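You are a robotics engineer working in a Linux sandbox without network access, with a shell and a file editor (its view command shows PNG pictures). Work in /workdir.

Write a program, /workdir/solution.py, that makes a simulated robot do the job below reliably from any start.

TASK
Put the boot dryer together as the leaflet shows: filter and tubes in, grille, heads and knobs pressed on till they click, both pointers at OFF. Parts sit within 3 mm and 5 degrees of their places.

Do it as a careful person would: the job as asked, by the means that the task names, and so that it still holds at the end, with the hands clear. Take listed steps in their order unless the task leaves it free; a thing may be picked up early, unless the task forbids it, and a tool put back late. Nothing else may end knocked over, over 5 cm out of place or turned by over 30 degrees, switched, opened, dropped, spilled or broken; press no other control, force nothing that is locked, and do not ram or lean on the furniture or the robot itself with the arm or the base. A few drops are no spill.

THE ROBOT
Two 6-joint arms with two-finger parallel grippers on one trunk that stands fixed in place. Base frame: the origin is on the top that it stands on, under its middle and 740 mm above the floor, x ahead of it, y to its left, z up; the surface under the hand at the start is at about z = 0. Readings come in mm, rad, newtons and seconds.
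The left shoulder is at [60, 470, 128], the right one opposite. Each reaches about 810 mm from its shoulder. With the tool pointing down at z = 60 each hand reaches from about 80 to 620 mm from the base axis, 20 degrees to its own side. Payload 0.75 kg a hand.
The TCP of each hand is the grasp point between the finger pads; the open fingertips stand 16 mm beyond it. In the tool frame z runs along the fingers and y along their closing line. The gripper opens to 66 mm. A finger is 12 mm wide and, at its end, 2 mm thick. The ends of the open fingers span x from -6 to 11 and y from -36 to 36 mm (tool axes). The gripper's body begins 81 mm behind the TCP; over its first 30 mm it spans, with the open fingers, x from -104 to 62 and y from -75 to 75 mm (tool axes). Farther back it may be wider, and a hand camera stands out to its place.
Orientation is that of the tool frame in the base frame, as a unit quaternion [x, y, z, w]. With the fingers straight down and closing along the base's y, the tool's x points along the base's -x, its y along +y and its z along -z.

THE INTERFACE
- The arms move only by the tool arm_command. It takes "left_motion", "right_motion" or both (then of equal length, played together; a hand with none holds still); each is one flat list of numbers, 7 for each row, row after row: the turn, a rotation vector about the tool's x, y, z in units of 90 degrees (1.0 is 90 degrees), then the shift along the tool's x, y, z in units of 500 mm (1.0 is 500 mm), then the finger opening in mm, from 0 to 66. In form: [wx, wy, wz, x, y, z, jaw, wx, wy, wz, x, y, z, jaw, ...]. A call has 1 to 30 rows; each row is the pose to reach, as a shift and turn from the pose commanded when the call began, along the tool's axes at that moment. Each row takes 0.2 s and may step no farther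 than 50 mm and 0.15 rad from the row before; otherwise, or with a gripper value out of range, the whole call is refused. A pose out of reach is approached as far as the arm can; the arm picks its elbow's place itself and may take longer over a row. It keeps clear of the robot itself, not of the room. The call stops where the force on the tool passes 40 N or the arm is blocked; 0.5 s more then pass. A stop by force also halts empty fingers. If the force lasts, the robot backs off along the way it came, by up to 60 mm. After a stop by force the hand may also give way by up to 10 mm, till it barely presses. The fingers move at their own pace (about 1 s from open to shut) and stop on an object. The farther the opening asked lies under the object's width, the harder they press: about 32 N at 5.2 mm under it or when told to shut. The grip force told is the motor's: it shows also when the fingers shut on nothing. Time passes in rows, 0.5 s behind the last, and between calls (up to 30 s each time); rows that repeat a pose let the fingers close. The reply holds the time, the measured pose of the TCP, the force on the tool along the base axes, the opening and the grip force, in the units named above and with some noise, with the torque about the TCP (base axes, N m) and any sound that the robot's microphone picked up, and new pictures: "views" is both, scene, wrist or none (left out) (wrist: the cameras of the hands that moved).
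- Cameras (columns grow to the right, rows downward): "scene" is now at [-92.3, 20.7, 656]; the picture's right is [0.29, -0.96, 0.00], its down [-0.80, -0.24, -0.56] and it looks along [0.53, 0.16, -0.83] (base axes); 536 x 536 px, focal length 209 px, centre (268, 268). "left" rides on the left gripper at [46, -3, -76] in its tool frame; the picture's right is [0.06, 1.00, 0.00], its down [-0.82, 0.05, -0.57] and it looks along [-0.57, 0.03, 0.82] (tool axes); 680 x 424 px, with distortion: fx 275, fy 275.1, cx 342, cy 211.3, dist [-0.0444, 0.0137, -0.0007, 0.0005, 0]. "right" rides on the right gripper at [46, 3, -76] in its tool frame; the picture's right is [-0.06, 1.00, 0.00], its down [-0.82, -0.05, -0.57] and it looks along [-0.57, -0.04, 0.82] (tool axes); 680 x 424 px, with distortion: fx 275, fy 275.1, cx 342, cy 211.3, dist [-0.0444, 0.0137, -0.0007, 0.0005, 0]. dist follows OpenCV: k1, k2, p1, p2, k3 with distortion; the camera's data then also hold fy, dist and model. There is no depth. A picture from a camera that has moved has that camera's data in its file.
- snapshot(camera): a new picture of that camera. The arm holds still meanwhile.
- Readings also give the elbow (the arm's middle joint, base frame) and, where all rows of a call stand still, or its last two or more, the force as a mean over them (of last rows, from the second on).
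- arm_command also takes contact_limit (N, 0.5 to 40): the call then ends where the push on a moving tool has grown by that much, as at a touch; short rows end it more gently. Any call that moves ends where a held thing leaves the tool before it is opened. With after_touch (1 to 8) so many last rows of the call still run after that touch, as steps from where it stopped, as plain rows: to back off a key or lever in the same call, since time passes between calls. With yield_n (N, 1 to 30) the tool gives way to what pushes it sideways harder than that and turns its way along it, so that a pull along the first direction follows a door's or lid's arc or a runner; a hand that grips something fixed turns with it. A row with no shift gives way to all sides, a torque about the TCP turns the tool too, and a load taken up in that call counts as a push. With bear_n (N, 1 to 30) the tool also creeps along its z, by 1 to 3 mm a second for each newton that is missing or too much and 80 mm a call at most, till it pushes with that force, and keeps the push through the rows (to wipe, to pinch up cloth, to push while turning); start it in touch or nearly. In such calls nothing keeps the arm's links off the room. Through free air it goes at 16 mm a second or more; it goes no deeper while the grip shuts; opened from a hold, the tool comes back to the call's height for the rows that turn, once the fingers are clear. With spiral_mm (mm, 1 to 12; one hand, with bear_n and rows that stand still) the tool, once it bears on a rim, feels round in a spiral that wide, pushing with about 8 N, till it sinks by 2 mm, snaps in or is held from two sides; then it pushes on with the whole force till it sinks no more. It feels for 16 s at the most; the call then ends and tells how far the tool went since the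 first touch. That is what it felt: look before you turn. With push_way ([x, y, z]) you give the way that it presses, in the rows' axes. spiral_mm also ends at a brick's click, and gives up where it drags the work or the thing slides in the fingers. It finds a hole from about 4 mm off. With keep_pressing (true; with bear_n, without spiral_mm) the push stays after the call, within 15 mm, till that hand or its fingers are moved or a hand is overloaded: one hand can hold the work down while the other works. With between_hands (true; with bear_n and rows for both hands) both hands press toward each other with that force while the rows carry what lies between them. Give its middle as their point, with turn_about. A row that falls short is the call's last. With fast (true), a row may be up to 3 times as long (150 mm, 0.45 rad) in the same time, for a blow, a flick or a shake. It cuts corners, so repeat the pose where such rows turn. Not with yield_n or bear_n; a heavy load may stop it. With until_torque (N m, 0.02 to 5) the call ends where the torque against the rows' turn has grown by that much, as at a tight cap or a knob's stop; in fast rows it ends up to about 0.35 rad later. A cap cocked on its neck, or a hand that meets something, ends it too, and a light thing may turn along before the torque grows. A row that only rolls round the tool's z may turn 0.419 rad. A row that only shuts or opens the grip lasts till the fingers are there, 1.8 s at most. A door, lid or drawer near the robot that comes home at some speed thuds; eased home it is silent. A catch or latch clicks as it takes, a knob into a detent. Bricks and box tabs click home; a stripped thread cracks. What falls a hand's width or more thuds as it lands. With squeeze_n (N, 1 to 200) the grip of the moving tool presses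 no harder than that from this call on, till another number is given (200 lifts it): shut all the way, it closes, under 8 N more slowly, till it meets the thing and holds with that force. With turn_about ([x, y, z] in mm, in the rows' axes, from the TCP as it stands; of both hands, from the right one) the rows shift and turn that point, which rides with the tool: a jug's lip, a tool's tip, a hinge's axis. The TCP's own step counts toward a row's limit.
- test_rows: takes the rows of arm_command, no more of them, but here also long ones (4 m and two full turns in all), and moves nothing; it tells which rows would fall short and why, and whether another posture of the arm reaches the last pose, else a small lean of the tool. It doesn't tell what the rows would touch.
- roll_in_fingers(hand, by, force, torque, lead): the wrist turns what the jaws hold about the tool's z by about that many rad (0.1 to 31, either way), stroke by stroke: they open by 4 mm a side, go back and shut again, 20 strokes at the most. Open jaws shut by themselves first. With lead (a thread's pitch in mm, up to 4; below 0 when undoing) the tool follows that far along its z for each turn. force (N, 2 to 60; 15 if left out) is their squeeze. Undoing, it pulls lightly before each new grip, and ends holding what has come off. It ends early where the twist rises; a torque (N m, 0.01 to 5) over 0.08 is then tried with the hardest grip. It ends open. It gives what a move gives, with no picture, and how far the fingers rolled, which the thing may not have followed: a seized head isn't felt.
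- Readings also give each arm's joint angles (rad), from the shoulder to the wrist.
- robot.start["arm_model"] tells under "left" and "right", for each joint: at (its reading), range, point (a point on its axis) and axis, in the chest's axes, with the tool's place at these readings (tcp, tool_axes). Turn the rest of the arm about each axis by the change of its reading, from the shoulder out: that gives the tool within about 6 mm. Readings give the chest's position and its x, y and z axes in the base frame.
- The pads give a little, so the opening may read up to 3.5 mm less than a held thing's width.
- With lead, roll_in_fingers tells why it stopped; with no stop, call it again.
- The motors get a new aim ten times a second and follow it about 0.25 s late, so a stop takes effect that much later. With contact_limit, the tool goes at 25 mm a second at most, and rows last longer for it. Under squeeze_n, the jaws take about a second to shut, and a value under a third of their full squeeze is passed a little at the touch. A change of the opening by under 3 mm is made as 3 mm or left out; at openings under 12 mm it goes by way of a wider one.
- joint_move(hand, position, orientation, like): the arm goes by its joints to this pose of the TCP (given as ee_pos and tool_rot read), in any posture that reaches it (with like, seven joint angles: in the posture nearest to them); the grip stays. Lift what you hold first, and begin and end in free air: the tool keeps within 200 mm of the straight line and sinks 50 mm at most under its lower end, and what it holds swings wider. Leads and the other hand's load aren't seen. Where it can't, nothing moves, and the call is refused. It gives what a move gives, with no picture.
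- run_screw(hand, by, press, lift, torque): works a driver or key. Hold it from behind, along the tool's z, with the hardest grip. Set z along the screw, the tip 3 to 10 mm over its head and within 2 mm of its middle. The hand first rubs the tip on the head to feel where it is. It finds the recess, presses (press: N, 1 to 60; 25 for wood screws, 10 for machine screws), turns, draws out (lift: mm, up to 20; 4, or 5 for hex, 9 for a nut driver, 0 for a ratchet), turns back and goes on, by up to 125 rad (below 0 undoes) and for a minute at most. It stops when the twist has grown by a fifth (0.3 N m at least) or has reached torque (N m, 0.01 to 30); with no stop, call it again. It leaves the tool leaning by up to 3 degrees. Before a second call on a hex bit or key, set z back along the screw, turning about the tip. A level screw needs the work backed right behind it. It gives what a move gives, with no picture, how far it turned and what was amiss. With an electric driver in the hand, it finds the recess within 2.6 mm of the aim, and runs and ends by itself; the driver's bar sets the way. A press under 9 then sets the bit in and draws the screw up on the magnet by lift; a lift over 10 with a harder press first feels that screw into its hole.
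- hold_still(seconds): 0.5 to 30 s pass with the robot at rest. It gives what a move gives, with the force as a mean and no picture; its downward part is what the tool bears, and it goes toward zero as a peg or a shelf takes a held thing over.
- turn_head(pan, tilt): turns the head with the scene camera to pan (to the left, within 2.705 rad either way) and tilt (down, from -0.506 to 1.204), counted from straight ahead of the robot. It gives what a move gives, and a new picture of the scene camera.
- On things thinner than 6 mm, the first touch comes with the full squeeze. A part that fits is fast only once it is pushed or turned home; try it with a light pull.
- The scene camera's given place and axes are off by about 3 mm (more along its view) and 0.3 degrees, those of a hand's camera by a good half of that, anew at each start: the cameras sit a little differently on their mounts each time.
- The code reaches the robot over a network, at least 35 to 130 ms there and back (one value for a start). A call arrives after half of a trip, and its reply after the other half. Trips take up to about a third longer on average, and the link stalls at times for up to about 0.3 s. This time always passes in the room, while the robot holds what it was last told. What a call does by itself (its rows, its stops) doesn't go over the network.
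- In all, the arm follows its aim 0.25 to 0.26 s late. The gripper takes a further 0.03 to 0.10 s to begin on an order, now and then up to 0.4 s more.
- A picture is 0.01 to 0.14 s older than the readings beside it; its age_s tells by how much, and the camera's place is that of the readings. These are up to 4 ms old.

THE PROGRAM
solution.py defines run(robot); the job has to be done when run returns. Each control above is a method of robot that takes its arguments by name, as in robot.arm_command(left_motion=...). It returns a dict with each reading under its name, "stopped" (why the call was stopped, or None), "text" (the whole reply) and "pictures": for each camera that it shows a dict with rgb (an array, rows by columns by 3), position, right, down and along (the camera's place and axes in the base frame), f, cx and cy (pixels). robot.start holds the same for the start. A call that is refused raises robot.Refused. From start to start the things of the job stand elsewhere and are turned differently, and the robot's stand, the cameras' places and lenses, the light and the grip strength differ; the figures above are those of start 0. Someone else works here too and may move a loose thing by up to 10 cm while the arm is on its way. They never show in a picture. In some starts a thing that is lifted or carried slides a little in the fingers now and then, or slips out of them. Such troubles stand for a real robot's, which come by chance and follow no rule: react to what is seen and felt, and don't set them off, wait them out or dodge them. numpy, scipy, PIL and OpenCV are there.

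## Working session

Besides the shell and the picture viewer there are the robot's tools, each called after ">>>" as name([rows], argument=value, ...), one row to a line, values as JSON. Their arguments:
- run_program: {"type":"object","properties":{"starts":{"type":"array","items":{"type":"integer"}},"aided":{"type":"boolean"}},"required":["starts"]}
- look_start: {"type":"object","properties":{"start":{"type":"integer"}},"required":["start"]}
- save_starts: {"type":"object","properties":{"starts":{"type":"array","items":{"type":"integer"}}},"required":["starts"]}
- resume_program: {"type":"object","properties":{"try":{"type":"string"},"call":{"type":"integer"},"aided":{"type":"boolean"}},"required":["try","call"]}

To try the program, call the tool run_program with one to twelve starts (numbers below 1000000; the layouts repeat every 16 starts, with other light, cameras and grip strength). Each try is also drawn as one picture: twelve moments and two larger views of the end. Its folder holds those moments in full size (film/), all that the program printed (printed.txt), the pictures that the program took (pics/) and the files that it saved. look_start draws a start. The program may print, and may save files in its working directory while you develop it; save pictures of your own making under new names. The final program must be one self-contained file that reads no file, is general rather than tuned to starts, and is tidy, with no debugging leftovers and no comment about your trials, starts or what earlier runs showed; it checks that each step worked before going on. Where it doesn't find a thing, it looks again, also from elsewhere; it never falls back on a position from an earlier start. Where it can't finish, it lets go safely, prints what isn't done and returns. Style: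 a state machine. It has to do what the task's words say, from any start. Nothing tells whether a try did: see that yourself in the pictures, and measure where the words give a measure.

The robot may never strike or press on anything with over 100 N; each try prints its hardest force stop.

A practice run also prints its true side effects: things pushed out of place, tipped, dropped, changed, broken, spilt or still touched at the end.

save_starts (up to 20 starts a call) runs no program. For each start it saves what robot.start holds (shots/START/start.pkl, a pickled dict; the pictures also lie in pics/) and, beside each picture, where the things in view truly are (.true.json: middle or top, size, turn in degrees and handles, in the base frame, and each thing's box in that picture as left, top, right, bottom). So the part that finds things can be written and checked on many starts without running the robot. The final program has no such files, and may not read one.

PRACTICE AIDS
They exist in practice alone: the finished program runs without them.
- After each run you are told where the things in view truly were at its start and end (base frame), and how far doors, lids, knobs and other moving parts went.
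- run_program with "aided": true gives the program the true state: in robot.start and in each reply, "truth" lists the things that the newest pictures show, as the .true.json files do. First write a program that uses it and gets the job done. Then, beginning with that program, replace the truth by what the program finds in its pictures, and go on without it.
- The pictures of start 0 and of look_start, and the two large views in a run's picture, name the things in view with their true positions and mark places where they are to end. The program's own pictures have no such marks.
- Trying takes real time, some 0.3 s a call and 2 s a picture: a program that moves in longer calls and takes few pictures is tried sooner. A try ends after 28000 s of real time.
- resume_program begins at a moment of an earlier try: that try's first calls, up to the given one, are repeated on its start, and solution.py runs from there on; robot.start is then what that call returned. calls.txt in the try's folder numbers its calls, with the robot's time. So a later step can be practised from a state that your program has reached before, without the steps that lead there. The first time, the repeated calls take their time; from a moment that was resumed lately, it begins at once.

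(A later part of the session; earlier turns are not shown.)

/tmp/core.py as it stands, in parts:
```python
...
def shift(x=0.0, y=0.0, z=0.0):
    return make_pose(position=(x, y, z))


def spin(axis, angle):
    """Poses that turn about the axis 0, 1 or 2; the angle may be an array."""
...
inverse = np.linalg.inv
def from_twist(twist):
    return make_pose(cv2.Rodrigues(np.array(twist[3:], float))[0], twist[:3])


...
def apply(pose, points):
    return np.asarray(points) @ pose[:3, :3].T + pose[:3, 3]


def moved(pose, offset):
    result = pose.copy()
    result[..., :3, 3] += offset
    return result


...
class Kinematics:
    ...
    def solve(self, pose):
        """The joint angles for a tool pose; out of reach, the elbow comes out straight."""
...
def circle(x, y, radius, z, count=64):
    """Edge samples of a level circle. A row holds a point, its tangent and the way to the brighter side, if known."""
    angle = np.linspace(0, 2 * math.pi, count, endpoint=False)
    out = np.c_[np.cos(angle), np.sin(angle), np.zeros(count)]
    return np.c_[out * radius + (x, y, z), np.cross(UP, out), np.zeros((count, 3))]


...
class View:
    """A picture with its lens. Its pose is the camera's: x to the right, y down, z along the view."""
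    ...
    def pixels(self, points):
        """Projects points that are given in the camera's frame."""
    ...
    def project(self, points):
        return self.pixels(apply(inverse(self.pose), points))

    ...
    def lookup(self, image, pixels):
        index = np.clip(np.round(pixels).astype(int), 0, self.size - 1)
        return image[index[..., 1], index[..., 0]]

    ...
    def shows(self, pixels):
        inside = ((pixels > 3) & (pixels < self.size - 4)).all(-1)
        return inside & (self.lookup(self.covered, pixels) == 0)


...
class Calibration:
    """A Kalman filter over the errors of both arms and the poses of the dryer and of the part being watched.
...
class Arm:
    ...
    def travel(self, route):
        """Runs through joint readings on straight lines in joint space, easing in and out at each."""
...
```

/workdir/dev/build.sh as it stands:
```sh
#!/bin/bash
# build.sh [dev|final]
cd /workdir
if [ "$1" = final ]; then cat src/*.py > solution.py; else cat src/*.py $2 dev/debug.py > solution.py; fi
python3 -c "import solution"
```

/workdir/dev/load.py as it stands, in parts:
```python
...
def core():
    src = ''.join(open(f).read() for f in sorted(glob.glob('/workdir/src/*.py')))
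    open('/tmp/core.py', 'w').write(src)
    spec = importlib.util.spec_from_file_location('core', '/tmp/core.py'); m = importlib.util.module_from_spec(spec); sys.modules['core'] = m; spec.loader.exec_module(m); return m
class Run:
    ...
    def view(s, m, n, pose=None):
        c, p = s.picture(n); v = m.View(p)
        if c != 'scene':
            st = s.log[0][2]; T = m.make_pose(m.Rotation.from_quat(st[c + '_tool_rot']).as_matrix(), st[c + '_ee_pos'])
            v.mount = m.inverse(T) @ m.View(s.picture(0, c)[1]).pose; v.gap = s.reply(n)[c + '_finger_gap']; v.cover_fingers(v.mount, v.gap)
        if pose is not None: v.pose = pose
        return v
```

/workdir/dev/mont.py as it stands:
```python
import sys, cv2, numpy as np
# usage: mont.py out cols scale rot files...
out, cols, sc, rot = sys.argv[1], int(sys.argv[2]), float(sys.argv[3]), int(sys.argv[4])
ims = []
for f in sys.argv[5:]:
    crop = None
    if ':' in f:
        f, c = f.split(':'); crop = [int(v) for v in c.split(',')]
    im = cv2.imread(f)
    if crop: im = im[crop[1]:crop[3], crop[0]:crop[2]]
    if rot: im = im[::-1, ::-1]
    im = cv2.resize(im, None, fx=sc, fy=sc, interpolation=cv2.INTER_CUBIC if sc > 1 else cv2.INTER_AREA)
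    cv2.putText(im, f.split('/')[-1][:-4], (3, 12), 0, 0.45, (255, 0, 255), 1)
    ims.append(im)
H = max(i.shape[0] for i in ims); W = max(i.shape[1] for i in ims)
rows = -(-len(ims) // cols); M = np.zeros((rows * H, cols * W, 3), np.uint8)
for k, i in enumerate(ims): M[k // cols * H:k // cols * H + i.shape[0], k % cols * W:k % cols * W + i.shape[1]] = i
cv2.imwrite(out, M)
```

View /tmp/m.png

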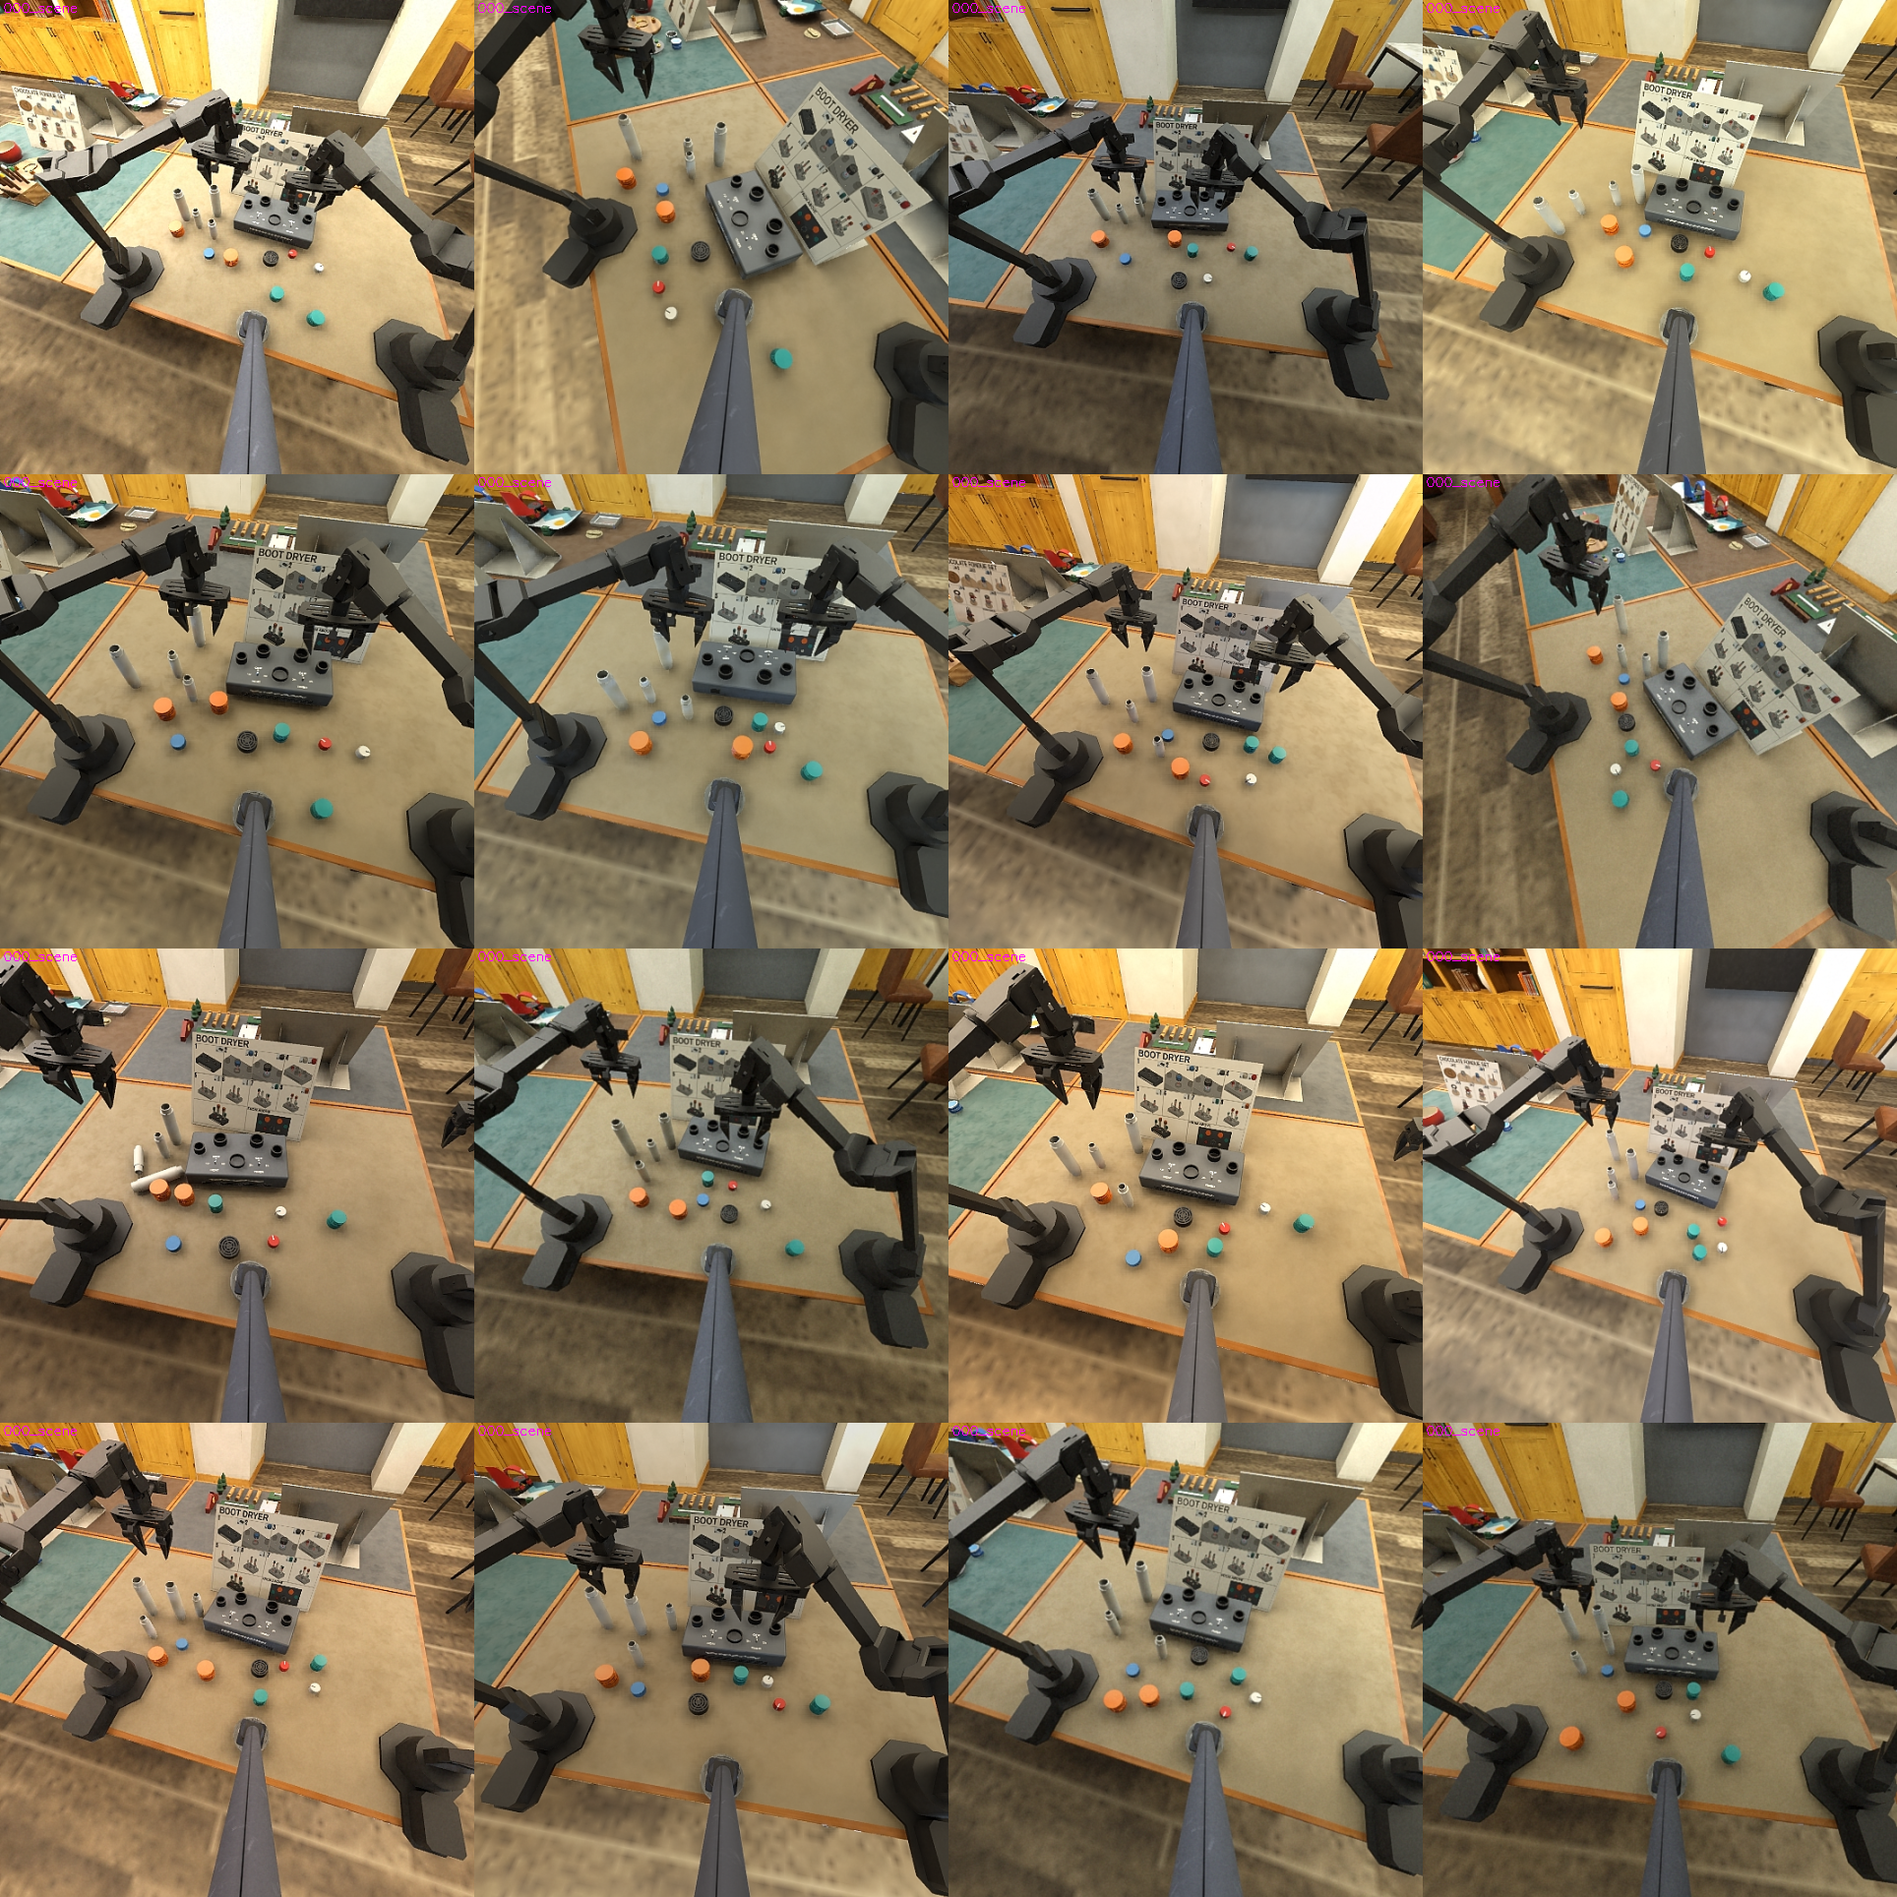

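```bash
cd /workdir && python3 - <<'E'
import json
for i in range(16):
    T=json.load(open(f'/workdir/shots/{i}/pics/000_scene.true.json')); T=T if isinstance(T,list) else T.get('things',T)
    print(i,len(T),[(o['name'],o['centre'],o['yaw'],o['tilt'],o['size']) for o in T if o['tilt'] and o['name']!='leaflet'], [(o['name'][:5],o['centre'][:2],o['yaw']) for o in T if o['name'] in('leaflet','dryer base')])
E
python3 dev/mont.py /tmp/m.png 3 3 0 shots/8/pics/000_scene.png:120,130,320,330 shots/1/pics/000_scene.png:130,100,330,300 shots/7/pics/000_scene.png:180,120,380,320 shots/12/pics/000_scene.png:130,140,330,340 shots/15/pics/000_scene.png:130,140,330,340 shots/11/pics/000_scene.png:150,140,350,340
```

```text
0 14 [] [('dryer', [438.0, 13.0], -92.0), ('leafl', [655.0, 50.0], -92.0)]
1 14 [] [('dryer', [260.0, 55.0], -135.0), ('leafl', [531.0, -461.0], 45.0)]
2 14 [] [('dryer', [441.0, 57.0], -86.0), ('leafl', [670.0, 43.0], -89.0)]
3 14 [] [('dryer', [409.0, 42.0], -90.0), ('leafl', [641.0, 123.0], -96.0)]
4 14 [] [('dryer', [432.0, 11.0], -84.0), ('leafl', [658.0, -47.0], -89.0)]
5 14 [] [('dryer', [407.0, 2.0], 92.0), ('leafl', [622.0, -57.0], -88.0)]
6 14 [] [('dryer', [431.0, 46.0], -90.0), ('leafl', [641.0, 70.0], -89.0)]
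7 14 [] [('dryer', [253.0, 66.0], -128.0), ('leafl', [531.0, -461.0], 45.0)]
8 13 [('boot tube', [258.0, 341.0, 20.0], -145.0, 90, [40.0, 40.0, 165.0]), ('glove tube', [324.0, 438.0, 16.0], -67.0, 90, [31.0, 31.0, 110.0])] [('dryer', [372.0, 100.0], -82.0)]
9 14 [] [('dryer', [427.0, 27.0], -98.0), ('leafl', [662.0, 65.0], -92.0)]
10 14 [] [('dryer', [361.0, 88.0], -91.0), ('leafl', [587.0, 140.0], -92.0)]
11 14 [] [('dryer', [435.0, 41.0], -100.0), ('leafl', [669.0, 61.0], -89.0)]
12 14 [] [('dryer', [403.0, 96.0], -95.0), ('leafl', [626.0, 99.0], -91.0)]
13 14 [] [('dryer', [431.0, 14.0], -89.0), ('leafl', [664.0, -4.0], -90.0)]
14 14 [] [('dryer', [400.0, 113.0], -91.0), ('leafl', [621.0, 84.0], -92.0)]
15 14 [] [('dryer', [412.0, 18.0], -90.0), ('leafl', [652.0, 142.0], -87.0)]
```

View /tmp/m.png

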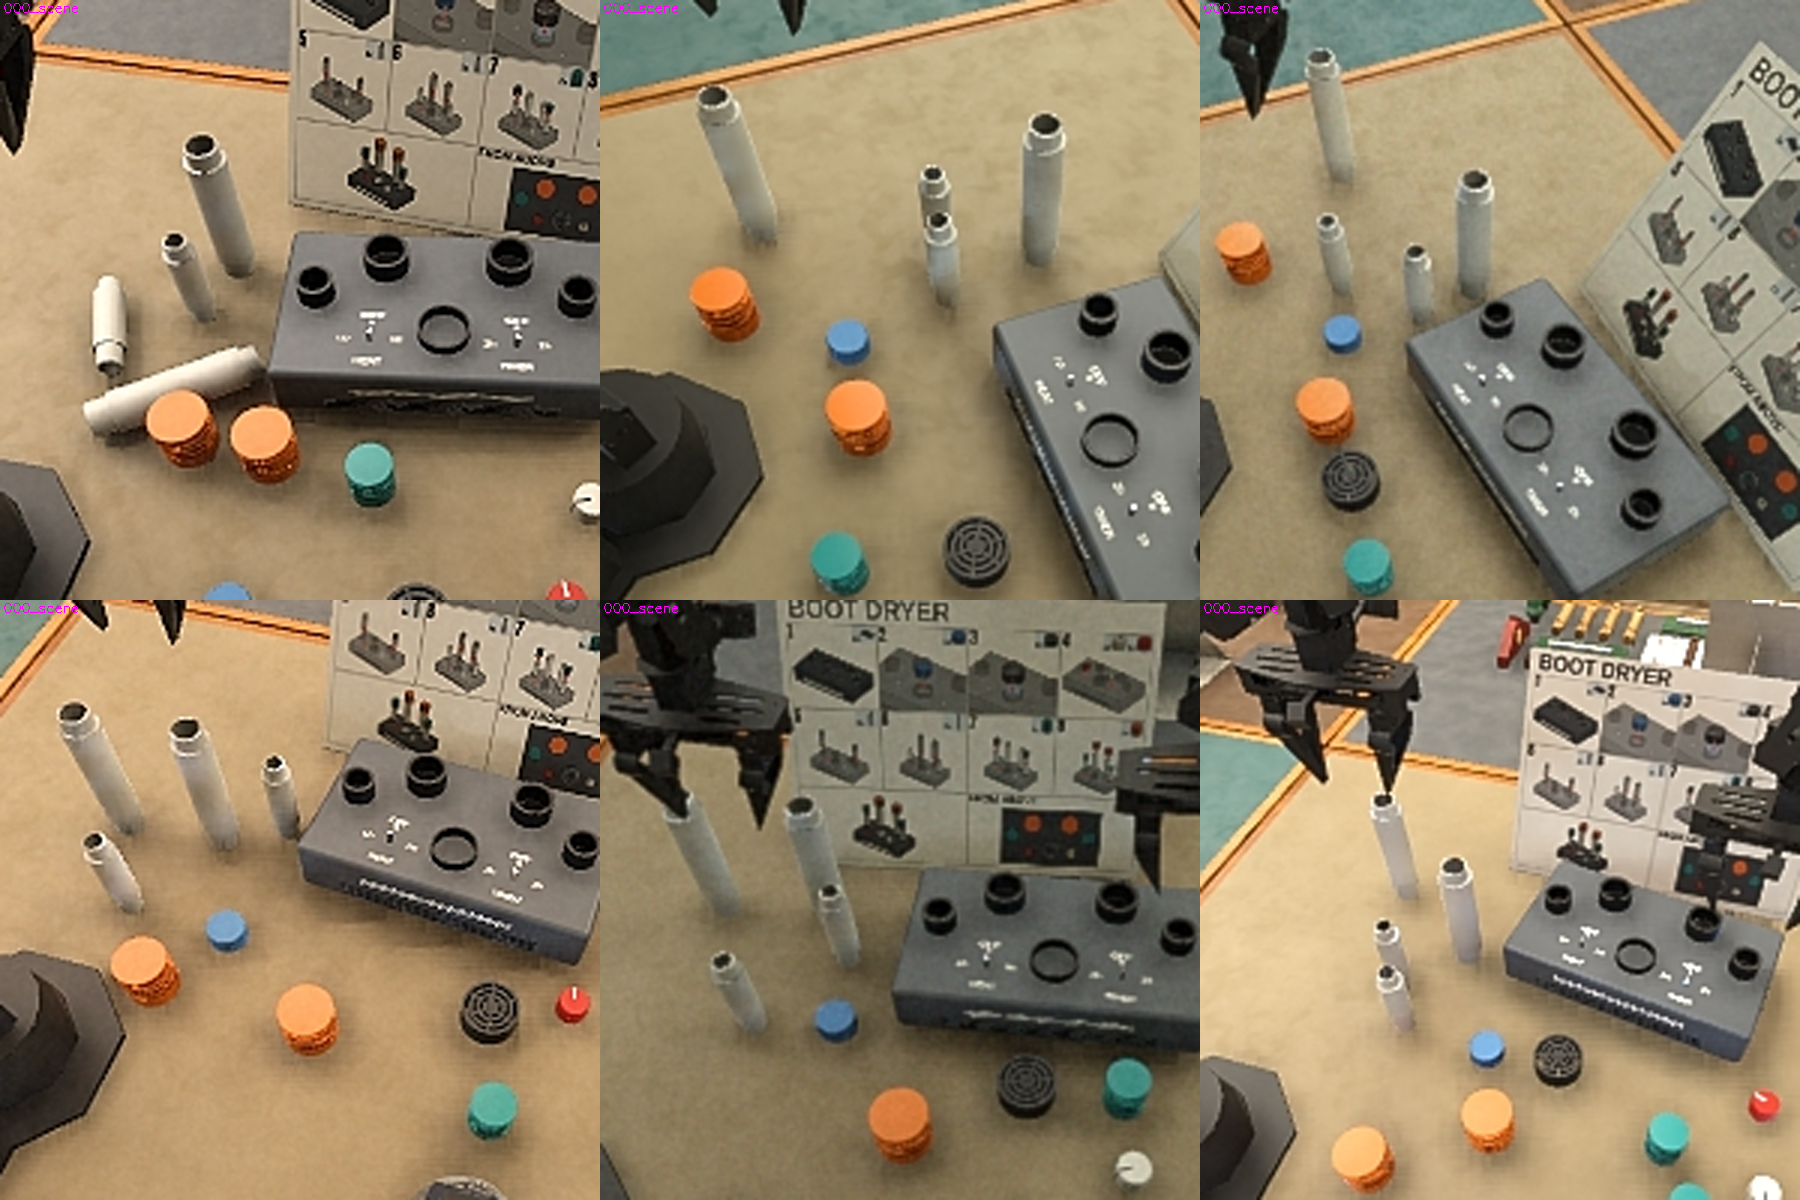

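```bash
cd /workdir
cat > dev/e6.py <<'E'

def run(robot):
    cal = Calibration(); arms = [Arm(robot, h, cal) for h in ('left', 'right')]
    for a in arms:
        print(a.side, a.reading[:3, 3], a.q)
        up = a.kinematics.solve(moved(a.reading, (0, 0, 50)))
        a.travel([np.r_[a.q[0], a.rest[1:]], a.rest])
    robot.snapshot(camera='scene')
E
dev/build.sh dev dev/e6.py
```

```text
(no output)
```

```bash
cd /workdir && cat > /tmp/s.py <<'E'
import sys; sys.path.insert(0,'/workdir/dev')
from load import *
m=core()
for i in range(16):
    st=pickle.load(open(f'/workdir/shots/{i}/start.pkl','rb'))
    print(i, st['left_ee_pos'], st['right_ee_pos'], st['left_tool_rot'], st['right_tool_rot'], st['chest position'], st['arm_model']['left']['point'][1])
E
python3 /tmp/s.py
```

```text
0 [302.2, 183.5, 288.4] [345.8, -72.2, 237.6] [0.002, 1.0, 0.006, -0.004] [-0.002, 1.0, -0.007, -0.005] [-0.1, -0.0, 128.0] [60.0, 470.0, 0.0]
1 [310.0, 409.9, 319.3] [300.9, -470.1, 324.9] [-0.001, 1.0, 0.001, -0.005] [0.0, 1.0, -0.001, -0.006] [0.1, -0.1, 128.0] [60.0, 470.0, 0.0]
2 [331.8, 253.8, 240.1] [288.6, -9.8, 239.8] [0.001, 1.0, 0.005, -0.005] [-0.002, 1.0, -0.004, -0.003] [0.0, -0.1, 128.0] [60.0, 470.0, 0.0]
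3 [397.0, 429.1, 291.0] [396.3, -470.6, 284.7] [0.0, 1.0, 0.002, -0.007] [0.0, 1.0, 0.0, -0.008] [0.0, -0.0, 128.0] [60.0, 470.0, 0.0]
4 [351.9, 223.8, 239.3] [345.1, -73.7, 238.1] [0.002, 1.0, 0.005, -0.007] [-0.002, 1.0, -0.007, -0.005] [0.1, -0.1, 127.8] [60.0, 470.0, 0.0]
5 [311.5, 165.8, 240.1] [334.4, -113.2, 239.6] [0.002, 1.0, 0.006, -0.005] [-0.002, 1.0, -0.006, -0.005] [-0.0, 0.1, 128.0] [60.0, 470.0, 0.0]
6 [403.7, 334.3, 239.3] [346.6, -69.4, 238.2] [0.001, 1.0, 0.003, -0.008] [-0.002, 1.0, -0.006, -0.004] [-0.1, -0.0, 128.0] [60.0, 470.0, 0.0]
7 [264.3, 369.7, 330.3] [301.0, -469.7, 325.2] [0.0, 1.0, 0.004, -0.005] [0.0, 1.0, 0.001, -0.005] [0.2, 0.2, 128.0] [60.0, 470.0, 0.0]
8 [253.3, 388.2, 327.6] [395.2, -471.3, 203.4] [0.0, 1.0, 0.003, -0.005] [0.002, 1.0, -0.002, -0.007] [0.1, -0.0, 128.0] [60.0, 470.0, 0.0]
9 [420.7, 356.0, 239.6] [288.7, -13.2, 238.0] [0.001, 1.0, 0.003, -0.007] [-0.002, 1.0, -0.007, -0.004] [0.0, -0.0, 128.0] [60.0, 470.0, 0.0]
10 [286.7, 339.8, 325.1] [395.0, -470.4, 203.5] [0.001, 1.0, 0.003, -0.006] [0.001, 1.0, -0.002, -0.007] [0.2, 0.1, 128.0] [60.0, 470.0, 0.0]
11 [355.9, 335.2, 306.2] [350.0, -50.5, 237.8] [0.0, 1.0, 0.003, -0.006] [-0.001, 1.0, -0.007, -0.004] [0.2, 0.2, 128.0] [60.0, 470.0, 0.0]
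12 [369.7, 387.8, 276.8] [396.5, -469.9, 272.3] [0.0, 1.0, 0.002, -0.006] [0.001, 1.0, -0.001, -0.006] [-0.1, 0.1, 127.9] [60.0, 470.0, 0.0]
13 [332.0, 306.1, 265.9] [287.5, -33.9, 276.6] [0.001, 1.0, 0.004, -0.005] [-0.002, 1.0, -0.009, -0.004] [0.0, 0.1, 128.0] [60.0, 470.0, 0.0]
14 [306.5, 324.2, 301.8] [395.7, -471.0, 203.7] [0.001, 1.0, 0.004, -0.004] [-0.001, 1.0, -0.001, -0.007] [-0.1, 0.1, 128.1] [60.0, 470.0, 0.0]
15 [379.0, 312.5, 239.6] [339.8, -95.0, 238.0] [0.0, 1.0, 0.004, -0.006] [-0.003, 1.0, -0.007, -0.004] [-0.0, 0.1, 128.1] [60.0, 470.0, 0.0]
```

>>> save_starts(starts=[16,17,18,19,20,21,22,23,24,25,26,27,28,29,30,31,33,39,40,56])

```text
shots/16: start.pkl, pics/000_scene.true.json, pics/000_right.true.json, pics/000_left.true.json
shots/17: start.pkl, pics/000_scene.true.json, pics/000_right.true.json, pics/000_left.true.json
shots/18: start.pkl, pics/000_scene.true.json, pics/000_right.true.json, pics/000_left.true.json
shots/19: start.pkl, pics/000_scene.true.json, pics/000_right.true.json, pics/000_left.true.json
shots/20: start.pkl, pics/000_scene.true.json, pics/000_right.true.json, pics/000_left.true.json
shots/21: start.pkl, pics/000_scene.true.json, pics/000_right.true.json, pics/000_left.true.json
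shots/22: start.pkl, pics/000_scene.true.json, pics/000_right.true.json, pics/000_left.true.json
shots/23: start.pkl, pics/000_scene.true.json, pics/000_right.true.json, pics/000_left.true.json
shots/24: start.pkl, pics/000_scene.true.json, pics/000_right.true.json, pics/000_left.true.json
shots/25: start.pkl, pics/000_scene.true.json, pics/000_right.true.json, pics/000_left.true.json
shots/26: start.pkl, pics/000_scene.true.json, pics/000_right.true.json, pics/000_left.true.json
shots/27: start.pkl, pics/000_scene.true.json, pics/000_right.true.json, pics/000_left.true.json
shots/28: start.pkl, pics/000_scene.true.json, pics/000_right.true.json, pics/000_left.true.json
shots/29: start.pkl, pics/000_scene.true.json, pics/000_right.true.json, pics/000_left.true.json
shots/30: start.pkl, pics/000_scene.true.json, pics/000_right.true.json, pics/000_left.true.json
shots/31: start.pkl, pics/000_scene.true.json, pics/000_right.true.json, pics/000_left.true.json
shots/33: start.pkl, pics/000_scene.true.json, pics/000_right.true.json, pics/000_left.true.json
shots/39: start.pkl, pics/000_scene.true.json, pics/000_right.true.json, pics/000_left.true.json
shots/40: start.pkl, pics/000_scene.true.json, pics/000_right.true.json, pics/000_left.true.json
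shots/56: start.pkl, pics/000_scene.true.json, pics/000_right.true.json, pics/000_left.true.json
```

```bash
cd /workdir && cat > /tmp/col2.py <<'E'
import sys; sys.path.insert(0,'/workdir/dev')
from load import *
m=core()
out=[]
for i in (16,23,24,25,31,33):
    st=pickle.load(open(f'/workdir/shots/{i}/start.pkl','rb')); v=m.View(st['pictures']['scene'])
    g=np.stack(np.meshgrid(np.arange(100,500,10),np.arange(-350,450,10),[0]),-1).reshape(-1,3)
    L=np.log(v.rgb+8); mat=np.median(v.lookup(L,v.project(g)),0); L=L-mat
    c=v.project(np.array([[350,150,0.]]))[0].astype(int); sl=np.s_[max(0,c[1]-130):c[1]+130,max(0,c[0]-150):c[0]+150]
    b=L[...,2]-L[...,0]; gm=L[...,1]-(L[...,0]+L[...,2])/2; l=L[...,1]
    f=lambda a,s: cv2.cvtColor(np.clip(128+a*s,0,255).astype(np.uint8),cv2.COLOR_GRAY2BGR)[sl]
    out.append(np.hstack([v.rgb[...,::-1].astype(np.uint8)[sl],f(b,250),f(gm,400),f(l,120)])[:260])
cv2.imwrite('/tmp/m.png',cv2.resize(np.vstack(out),None,fx=1.3,fy=1.3))
E
python3 /tmp/col2.py
```

```text
(no output)
```

View /tmp/m.png

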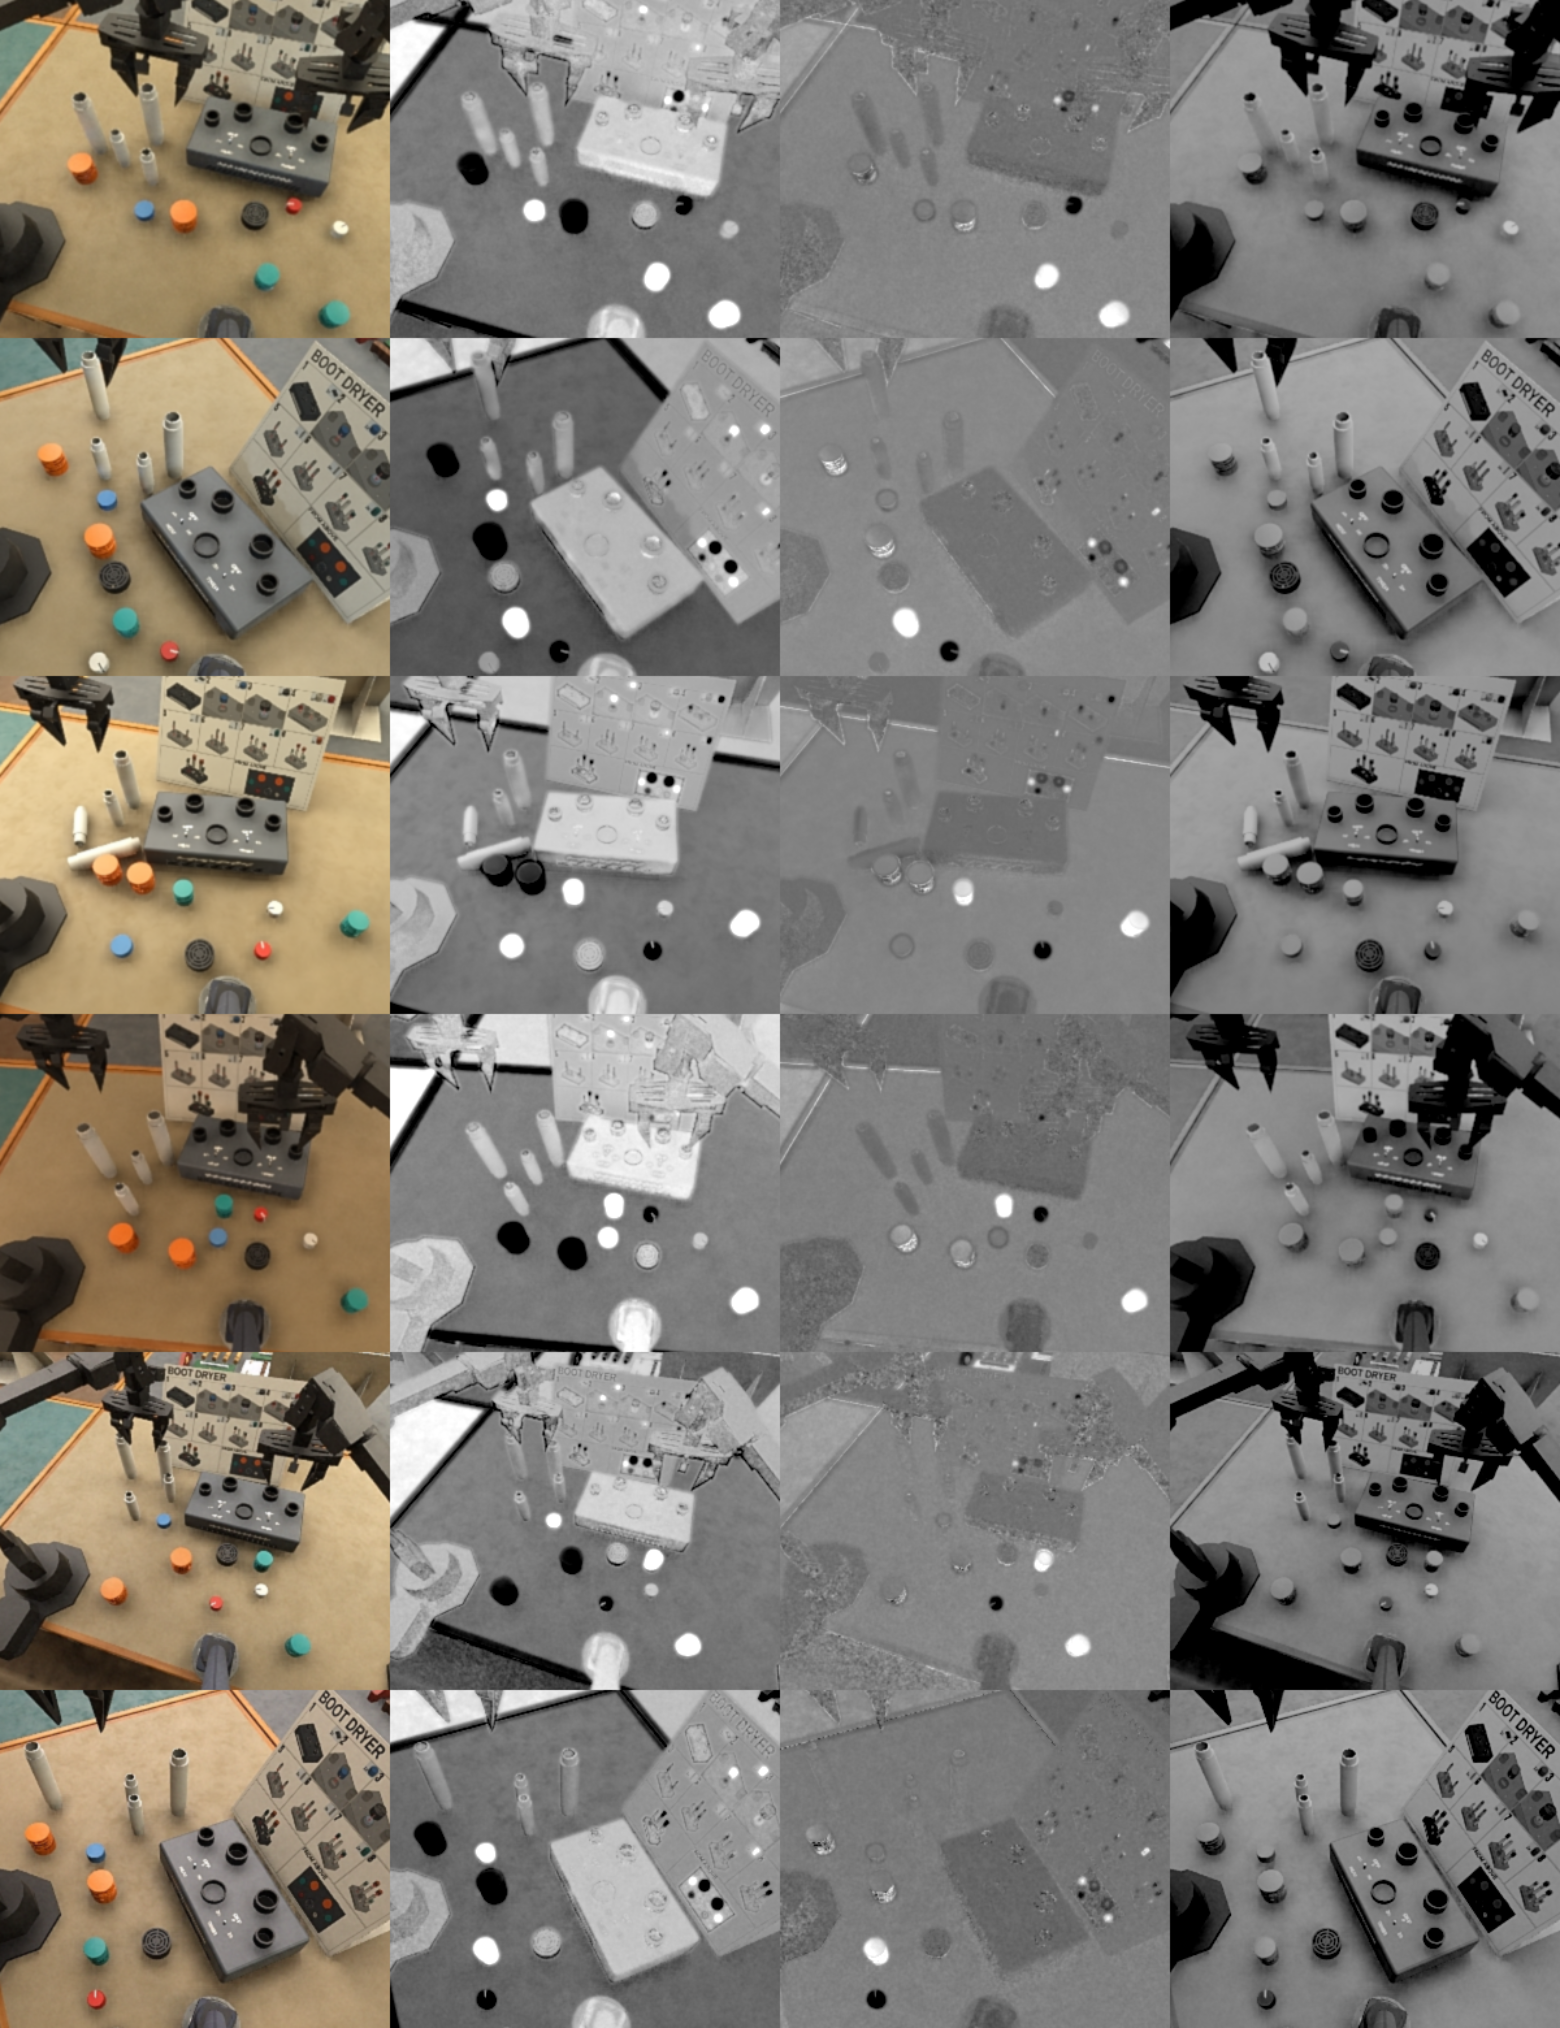

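```bash
cd /workdir && cat >> dev/load.py <<'E'
import json
def shot(i):
    st = pickle.load(open(f'/workdir/shots/{i}/start.pkl', 'rb')); T = json.load(open(f'/workdir/shots/{i}/pics/000_scene.true.json'))
    return st, (T if isinstance(T, list) else T.get('things', T))
SHOTS = sorted(int(os.path.basename(d)) for d in glob.glob('/workdir/shots/*'))
E
cat > /tmp/col3.py <<'E'
import sys; sys.path.insert(0,'/workdir/dev')
from load import *
m=core()
K={k.name:k for k in vars(m).values() if isinstance(k,m.Kind)}
def feat(v):
    g=np.stack(np.meshgrid(np.arange(0,600,10),np.arange(-450,500,10),[0]),-1).reshape(-1,3)
    loc=m.apply(m.inverse(v.pose),g); px=v.pixels(loc); ok=v.shows(px)&(loc[:,2]>50)
    L=np.log(v.rgb+8); F=np.stack([L[...,2]-L[...,0],L[...,1]-(L[...,0]+L[...,2])/2,L[...,1]],-1)
    s=v.lookup(F,px[ok]); s=s[(s[:,0]<-.15)&(s[:,0]>-1.1)]
    return F-np.median(s,0), np.median(s,0), len(s)
def sil(v,k,T):
    P=np.vstack([m.circle(0,0,k.radius-3,z)[:,:3] for z in (3,k.height-(20 if k.bore else 2))]); M=np.zeros(v.rgb.shape[:2],np.uint8)
    cv2.fillConvexPoly(M,cv2.convexHull(np.round(v.project(m.apply(T,P))).astype(np.int32)),1); return (M>0)&(v.covered==0)
D={};mats=[]
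for i in SHOTS:
    st,T=shot(i); v=m.View(st['pictures']['scene']); F,mat,n=feat(v); mats.append(mat)
    for o in T:
        if o['name'] in K and not o['tilt']:
            f=F[sil(v,K[o['name']],m.shift(*o['centre'][:2]))]; D.setdefault(o['name'],[]).append(np.percentile(f,[20,50,80],axis=0))
        if o['name']=='dryer base':
            g=np.stack(np.meshgrid(np.arange(-150,150,5),np.arange(-80,80,5),[66]),-1).reshape(-1,3)
            f=v.lookup(F,v.project(m.apply(m.shift(*o['centre'][:2])@m.spin(2,o['yaw']*m.DEG),g))); D.setdefault('deck',[]).append(np.percentile(f,[20,50,80],axis=0))
print('mat',np.percentile(mats,[0,50,100],axis=0))
def rep(D):
  for k,d in D.items():
    d=np.array(d); print('%-14s'%k,*['%s: %5.2f %5.2f [%5.2f %5.2f %5.2f] %5.2f %5.2f |'%('cgl'[j],np.percentile(d[:,0,j],3),np.median(d[:,0,j]),*np.percentile(d[:,1,j],[3,50,97]),np.median(d[:,2,j]),np.percentile(d[:,2,j],97)) for j in range(3)])
rep(D)
D={};mats=[]
R=Run('007')
for n,nm,T,C,vp,bl,fit in R.fits:
    if nm in K and fit and fit['matched']>.6 and T[2,3]<60:
        v=R.view(m,n,vp); F,mat,c=feat(v); mats.append(mat)
        D.setdefault(nm,[]).append(np.percentile(F[sil(v,K[nm],T@m.from_twist(fit['twist']))],[20,50,80],axis=0))
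print('mat',np.percentile(mats,[0,50,100],axis=0)); rep(D)
E
python3 /tmp/col3.py
```

```text
mat [[-0.58  0.04  4.76]
 [-0.41  0.08  5.02]
 [-0.28  0.12  5.29]]
deck           c:  0.32  0.35 [ 0.34  0.37  0.42]  0.38  0.43 | g: -0.07 -0.06 [-0.06 -0.06 -0.05] -0.05 -0.04 | l: -0.98 -0.53 [-0.42 -0.22 -0.09] -0.15 -0.02 |
air filter     c:  0.36  0.68 [ 0.85  0.95  1.01]  0.98  1.05 | g: -0.05 -0.04 [-0.03 -0.02 -0.01] -0.01  0.00 | l: -0.74 -0.45 [-0.06  0.05  0.11]  0.09  0.13 |
boot tube      c:  0.02  0.15 [ 0.09  0.21  0.32]  0.25  0.36 | g: -0.08 -0.04 [-0.07 -0.03 -0.01] -0.02  0.00 | l: -0.49 -0.23 [-0.35 -0.08  0.15]  0.04  0.29 |
glove tube     c: -0.04  0.12 [ 0.05  0.19  0.30]  0.25  0.34 | g: -0.07 -0.04 [-0.06 -0.03 -0.01] -0.02  0.00 | l: -0.51 -0.26 [-0.34 -0.12  0.10]  0.01  0.22 |
filter grille  c:  0.01  0.10 [ 0.20  0.25  0.29]  0.28  0.32 | g: -0.07 -0.06 [-0.06 -0.05 -0.04] -0.02 -0.01 | l: -1.28 -1.02 [-1.00 -0.71 -0.60] -0.58 -0.42 |
heat knob      c: -1.14 -0.83 [-0.88 -0.66 -0.46] -0.36 -0.16 | g: -0.54 -0.45 [-0.48 -0.40 -0.32] -0.22 -0.08 | l: -1.29 -0.84 [-0.71 -0.54 -0.38] -0.37 -0.18 |
timer knob     c: -0.02  0.21 [ 0.20  0.27  0.39]  0.29  0.42 | g: -0.08 -0.04 [-0.07 -0.04 -0.02] -0.03  0.01 | l: -0.39 -0.03 [ 0.11  0.36  0.48]  0.46  0.52 |
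boot head      c: -1.48 -1.14 [-1.11 -0.60 -0.28] -0.52 -0.17 | g: -0.08 -0.04 [-0.07 -0.02  0.06]  0.02  0.12 | l: -1.05 -0.71 [-0.38  0.02  0.14]  0.11  0.21 |
glove head     c:  0.26  0.79 [ 0.83  1.01  1.24]  1.13  1.34 | g:  0.12  0.23 [ 0.22  0.31  0.39]  0.36  0.44 | l: -0.80 -0.46 [-0.16  0.08  0.16]  0.14  0.23 |
mat [[-0.48  0.04  4.98]
 [-0.41  0.07  5.14]
 [-0.22  0.09  5.33]]
air filter     c:  0.92  0.94 [ 0.94  0.95  0.96]  0.99  1.04 | g: -0.03 -0.02 [-0.02 -0.01 -0.01] -0.00  0.00 | l: -0.25 -0.22 [-0.05  0.11  0.17]  0.13  0.18 |
filter grille  c:  0.02  0.06 [ 0.12  0.17  0.18]  0.19  0.21 | g: -0.05 -0.05 [-0.04 -0.04 -0.03] -0.02 -0.02 | l: -1.96 -1.88 [-1.16 -1.04 -0.98] -0.52 -0.48 |
heat knob      c: -1.26 -1.18 [-0.49 -0.48 -0.29] -0.37 -0.21 | g: -0.56 -0.53 [-0.33 -0.32 -0.24] -0.27 -0.21 | l: -1.54 -1.44 [-0.44 -0.43 -0.37] -0.32 -0.22 |
timer knob     c:  0.20  0.22 [ 0.23  0.30  0.33]  0.31  0.34 | g: -0.05 -0.04 [-0.04 -0.03 -0.03] -0.03 -0.03 | l:  0.13  0.19 [ 0.19  0.43  0.46]  0.45  0.46 |
glove tube     c:  0.14  0.16 [ 0.19  0.21  0.22]  0.25  0.26 | g: -0.04 -0.03 [-0.03 -0.03 -0.02] -0.02 -0.01 | l: -0.46 -0.31 [-0.11 -0.00  0.14]  0.12  0.25 |
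boot tube      c:  0.03  0.08 [ 0.06  0.12  0.22]  0.14  0.26 | g: -0.05 -0.03 [-0.04 -0.03 -0.01] -0.02 -0.00 | l: -0.37 -0.23 [-0.24 -0.16 -0.01] -0.07  0.09 |
glove head     c:  0.52  0.62 [ 0.92  1.03  1.09]  1.20  1.32 | g:  0.09  0.14 [ 0.29  0.34  0.36]  0.44  0.47 | l: -1.29 -0.67 [-0.76 -0.45  0.03]  0.06  0.15 |
boot head      c: -1.52 -1.51 [-1.16 -1.03 -0.47] -0.29 -0.01 | g: -0.09 -0.04 [-0.03 -0.01  0.01]  0.12  0.13 | l: -1.36 -0.89 [-0.88 -0.63 -0.12]  0.09  0.10 |
```

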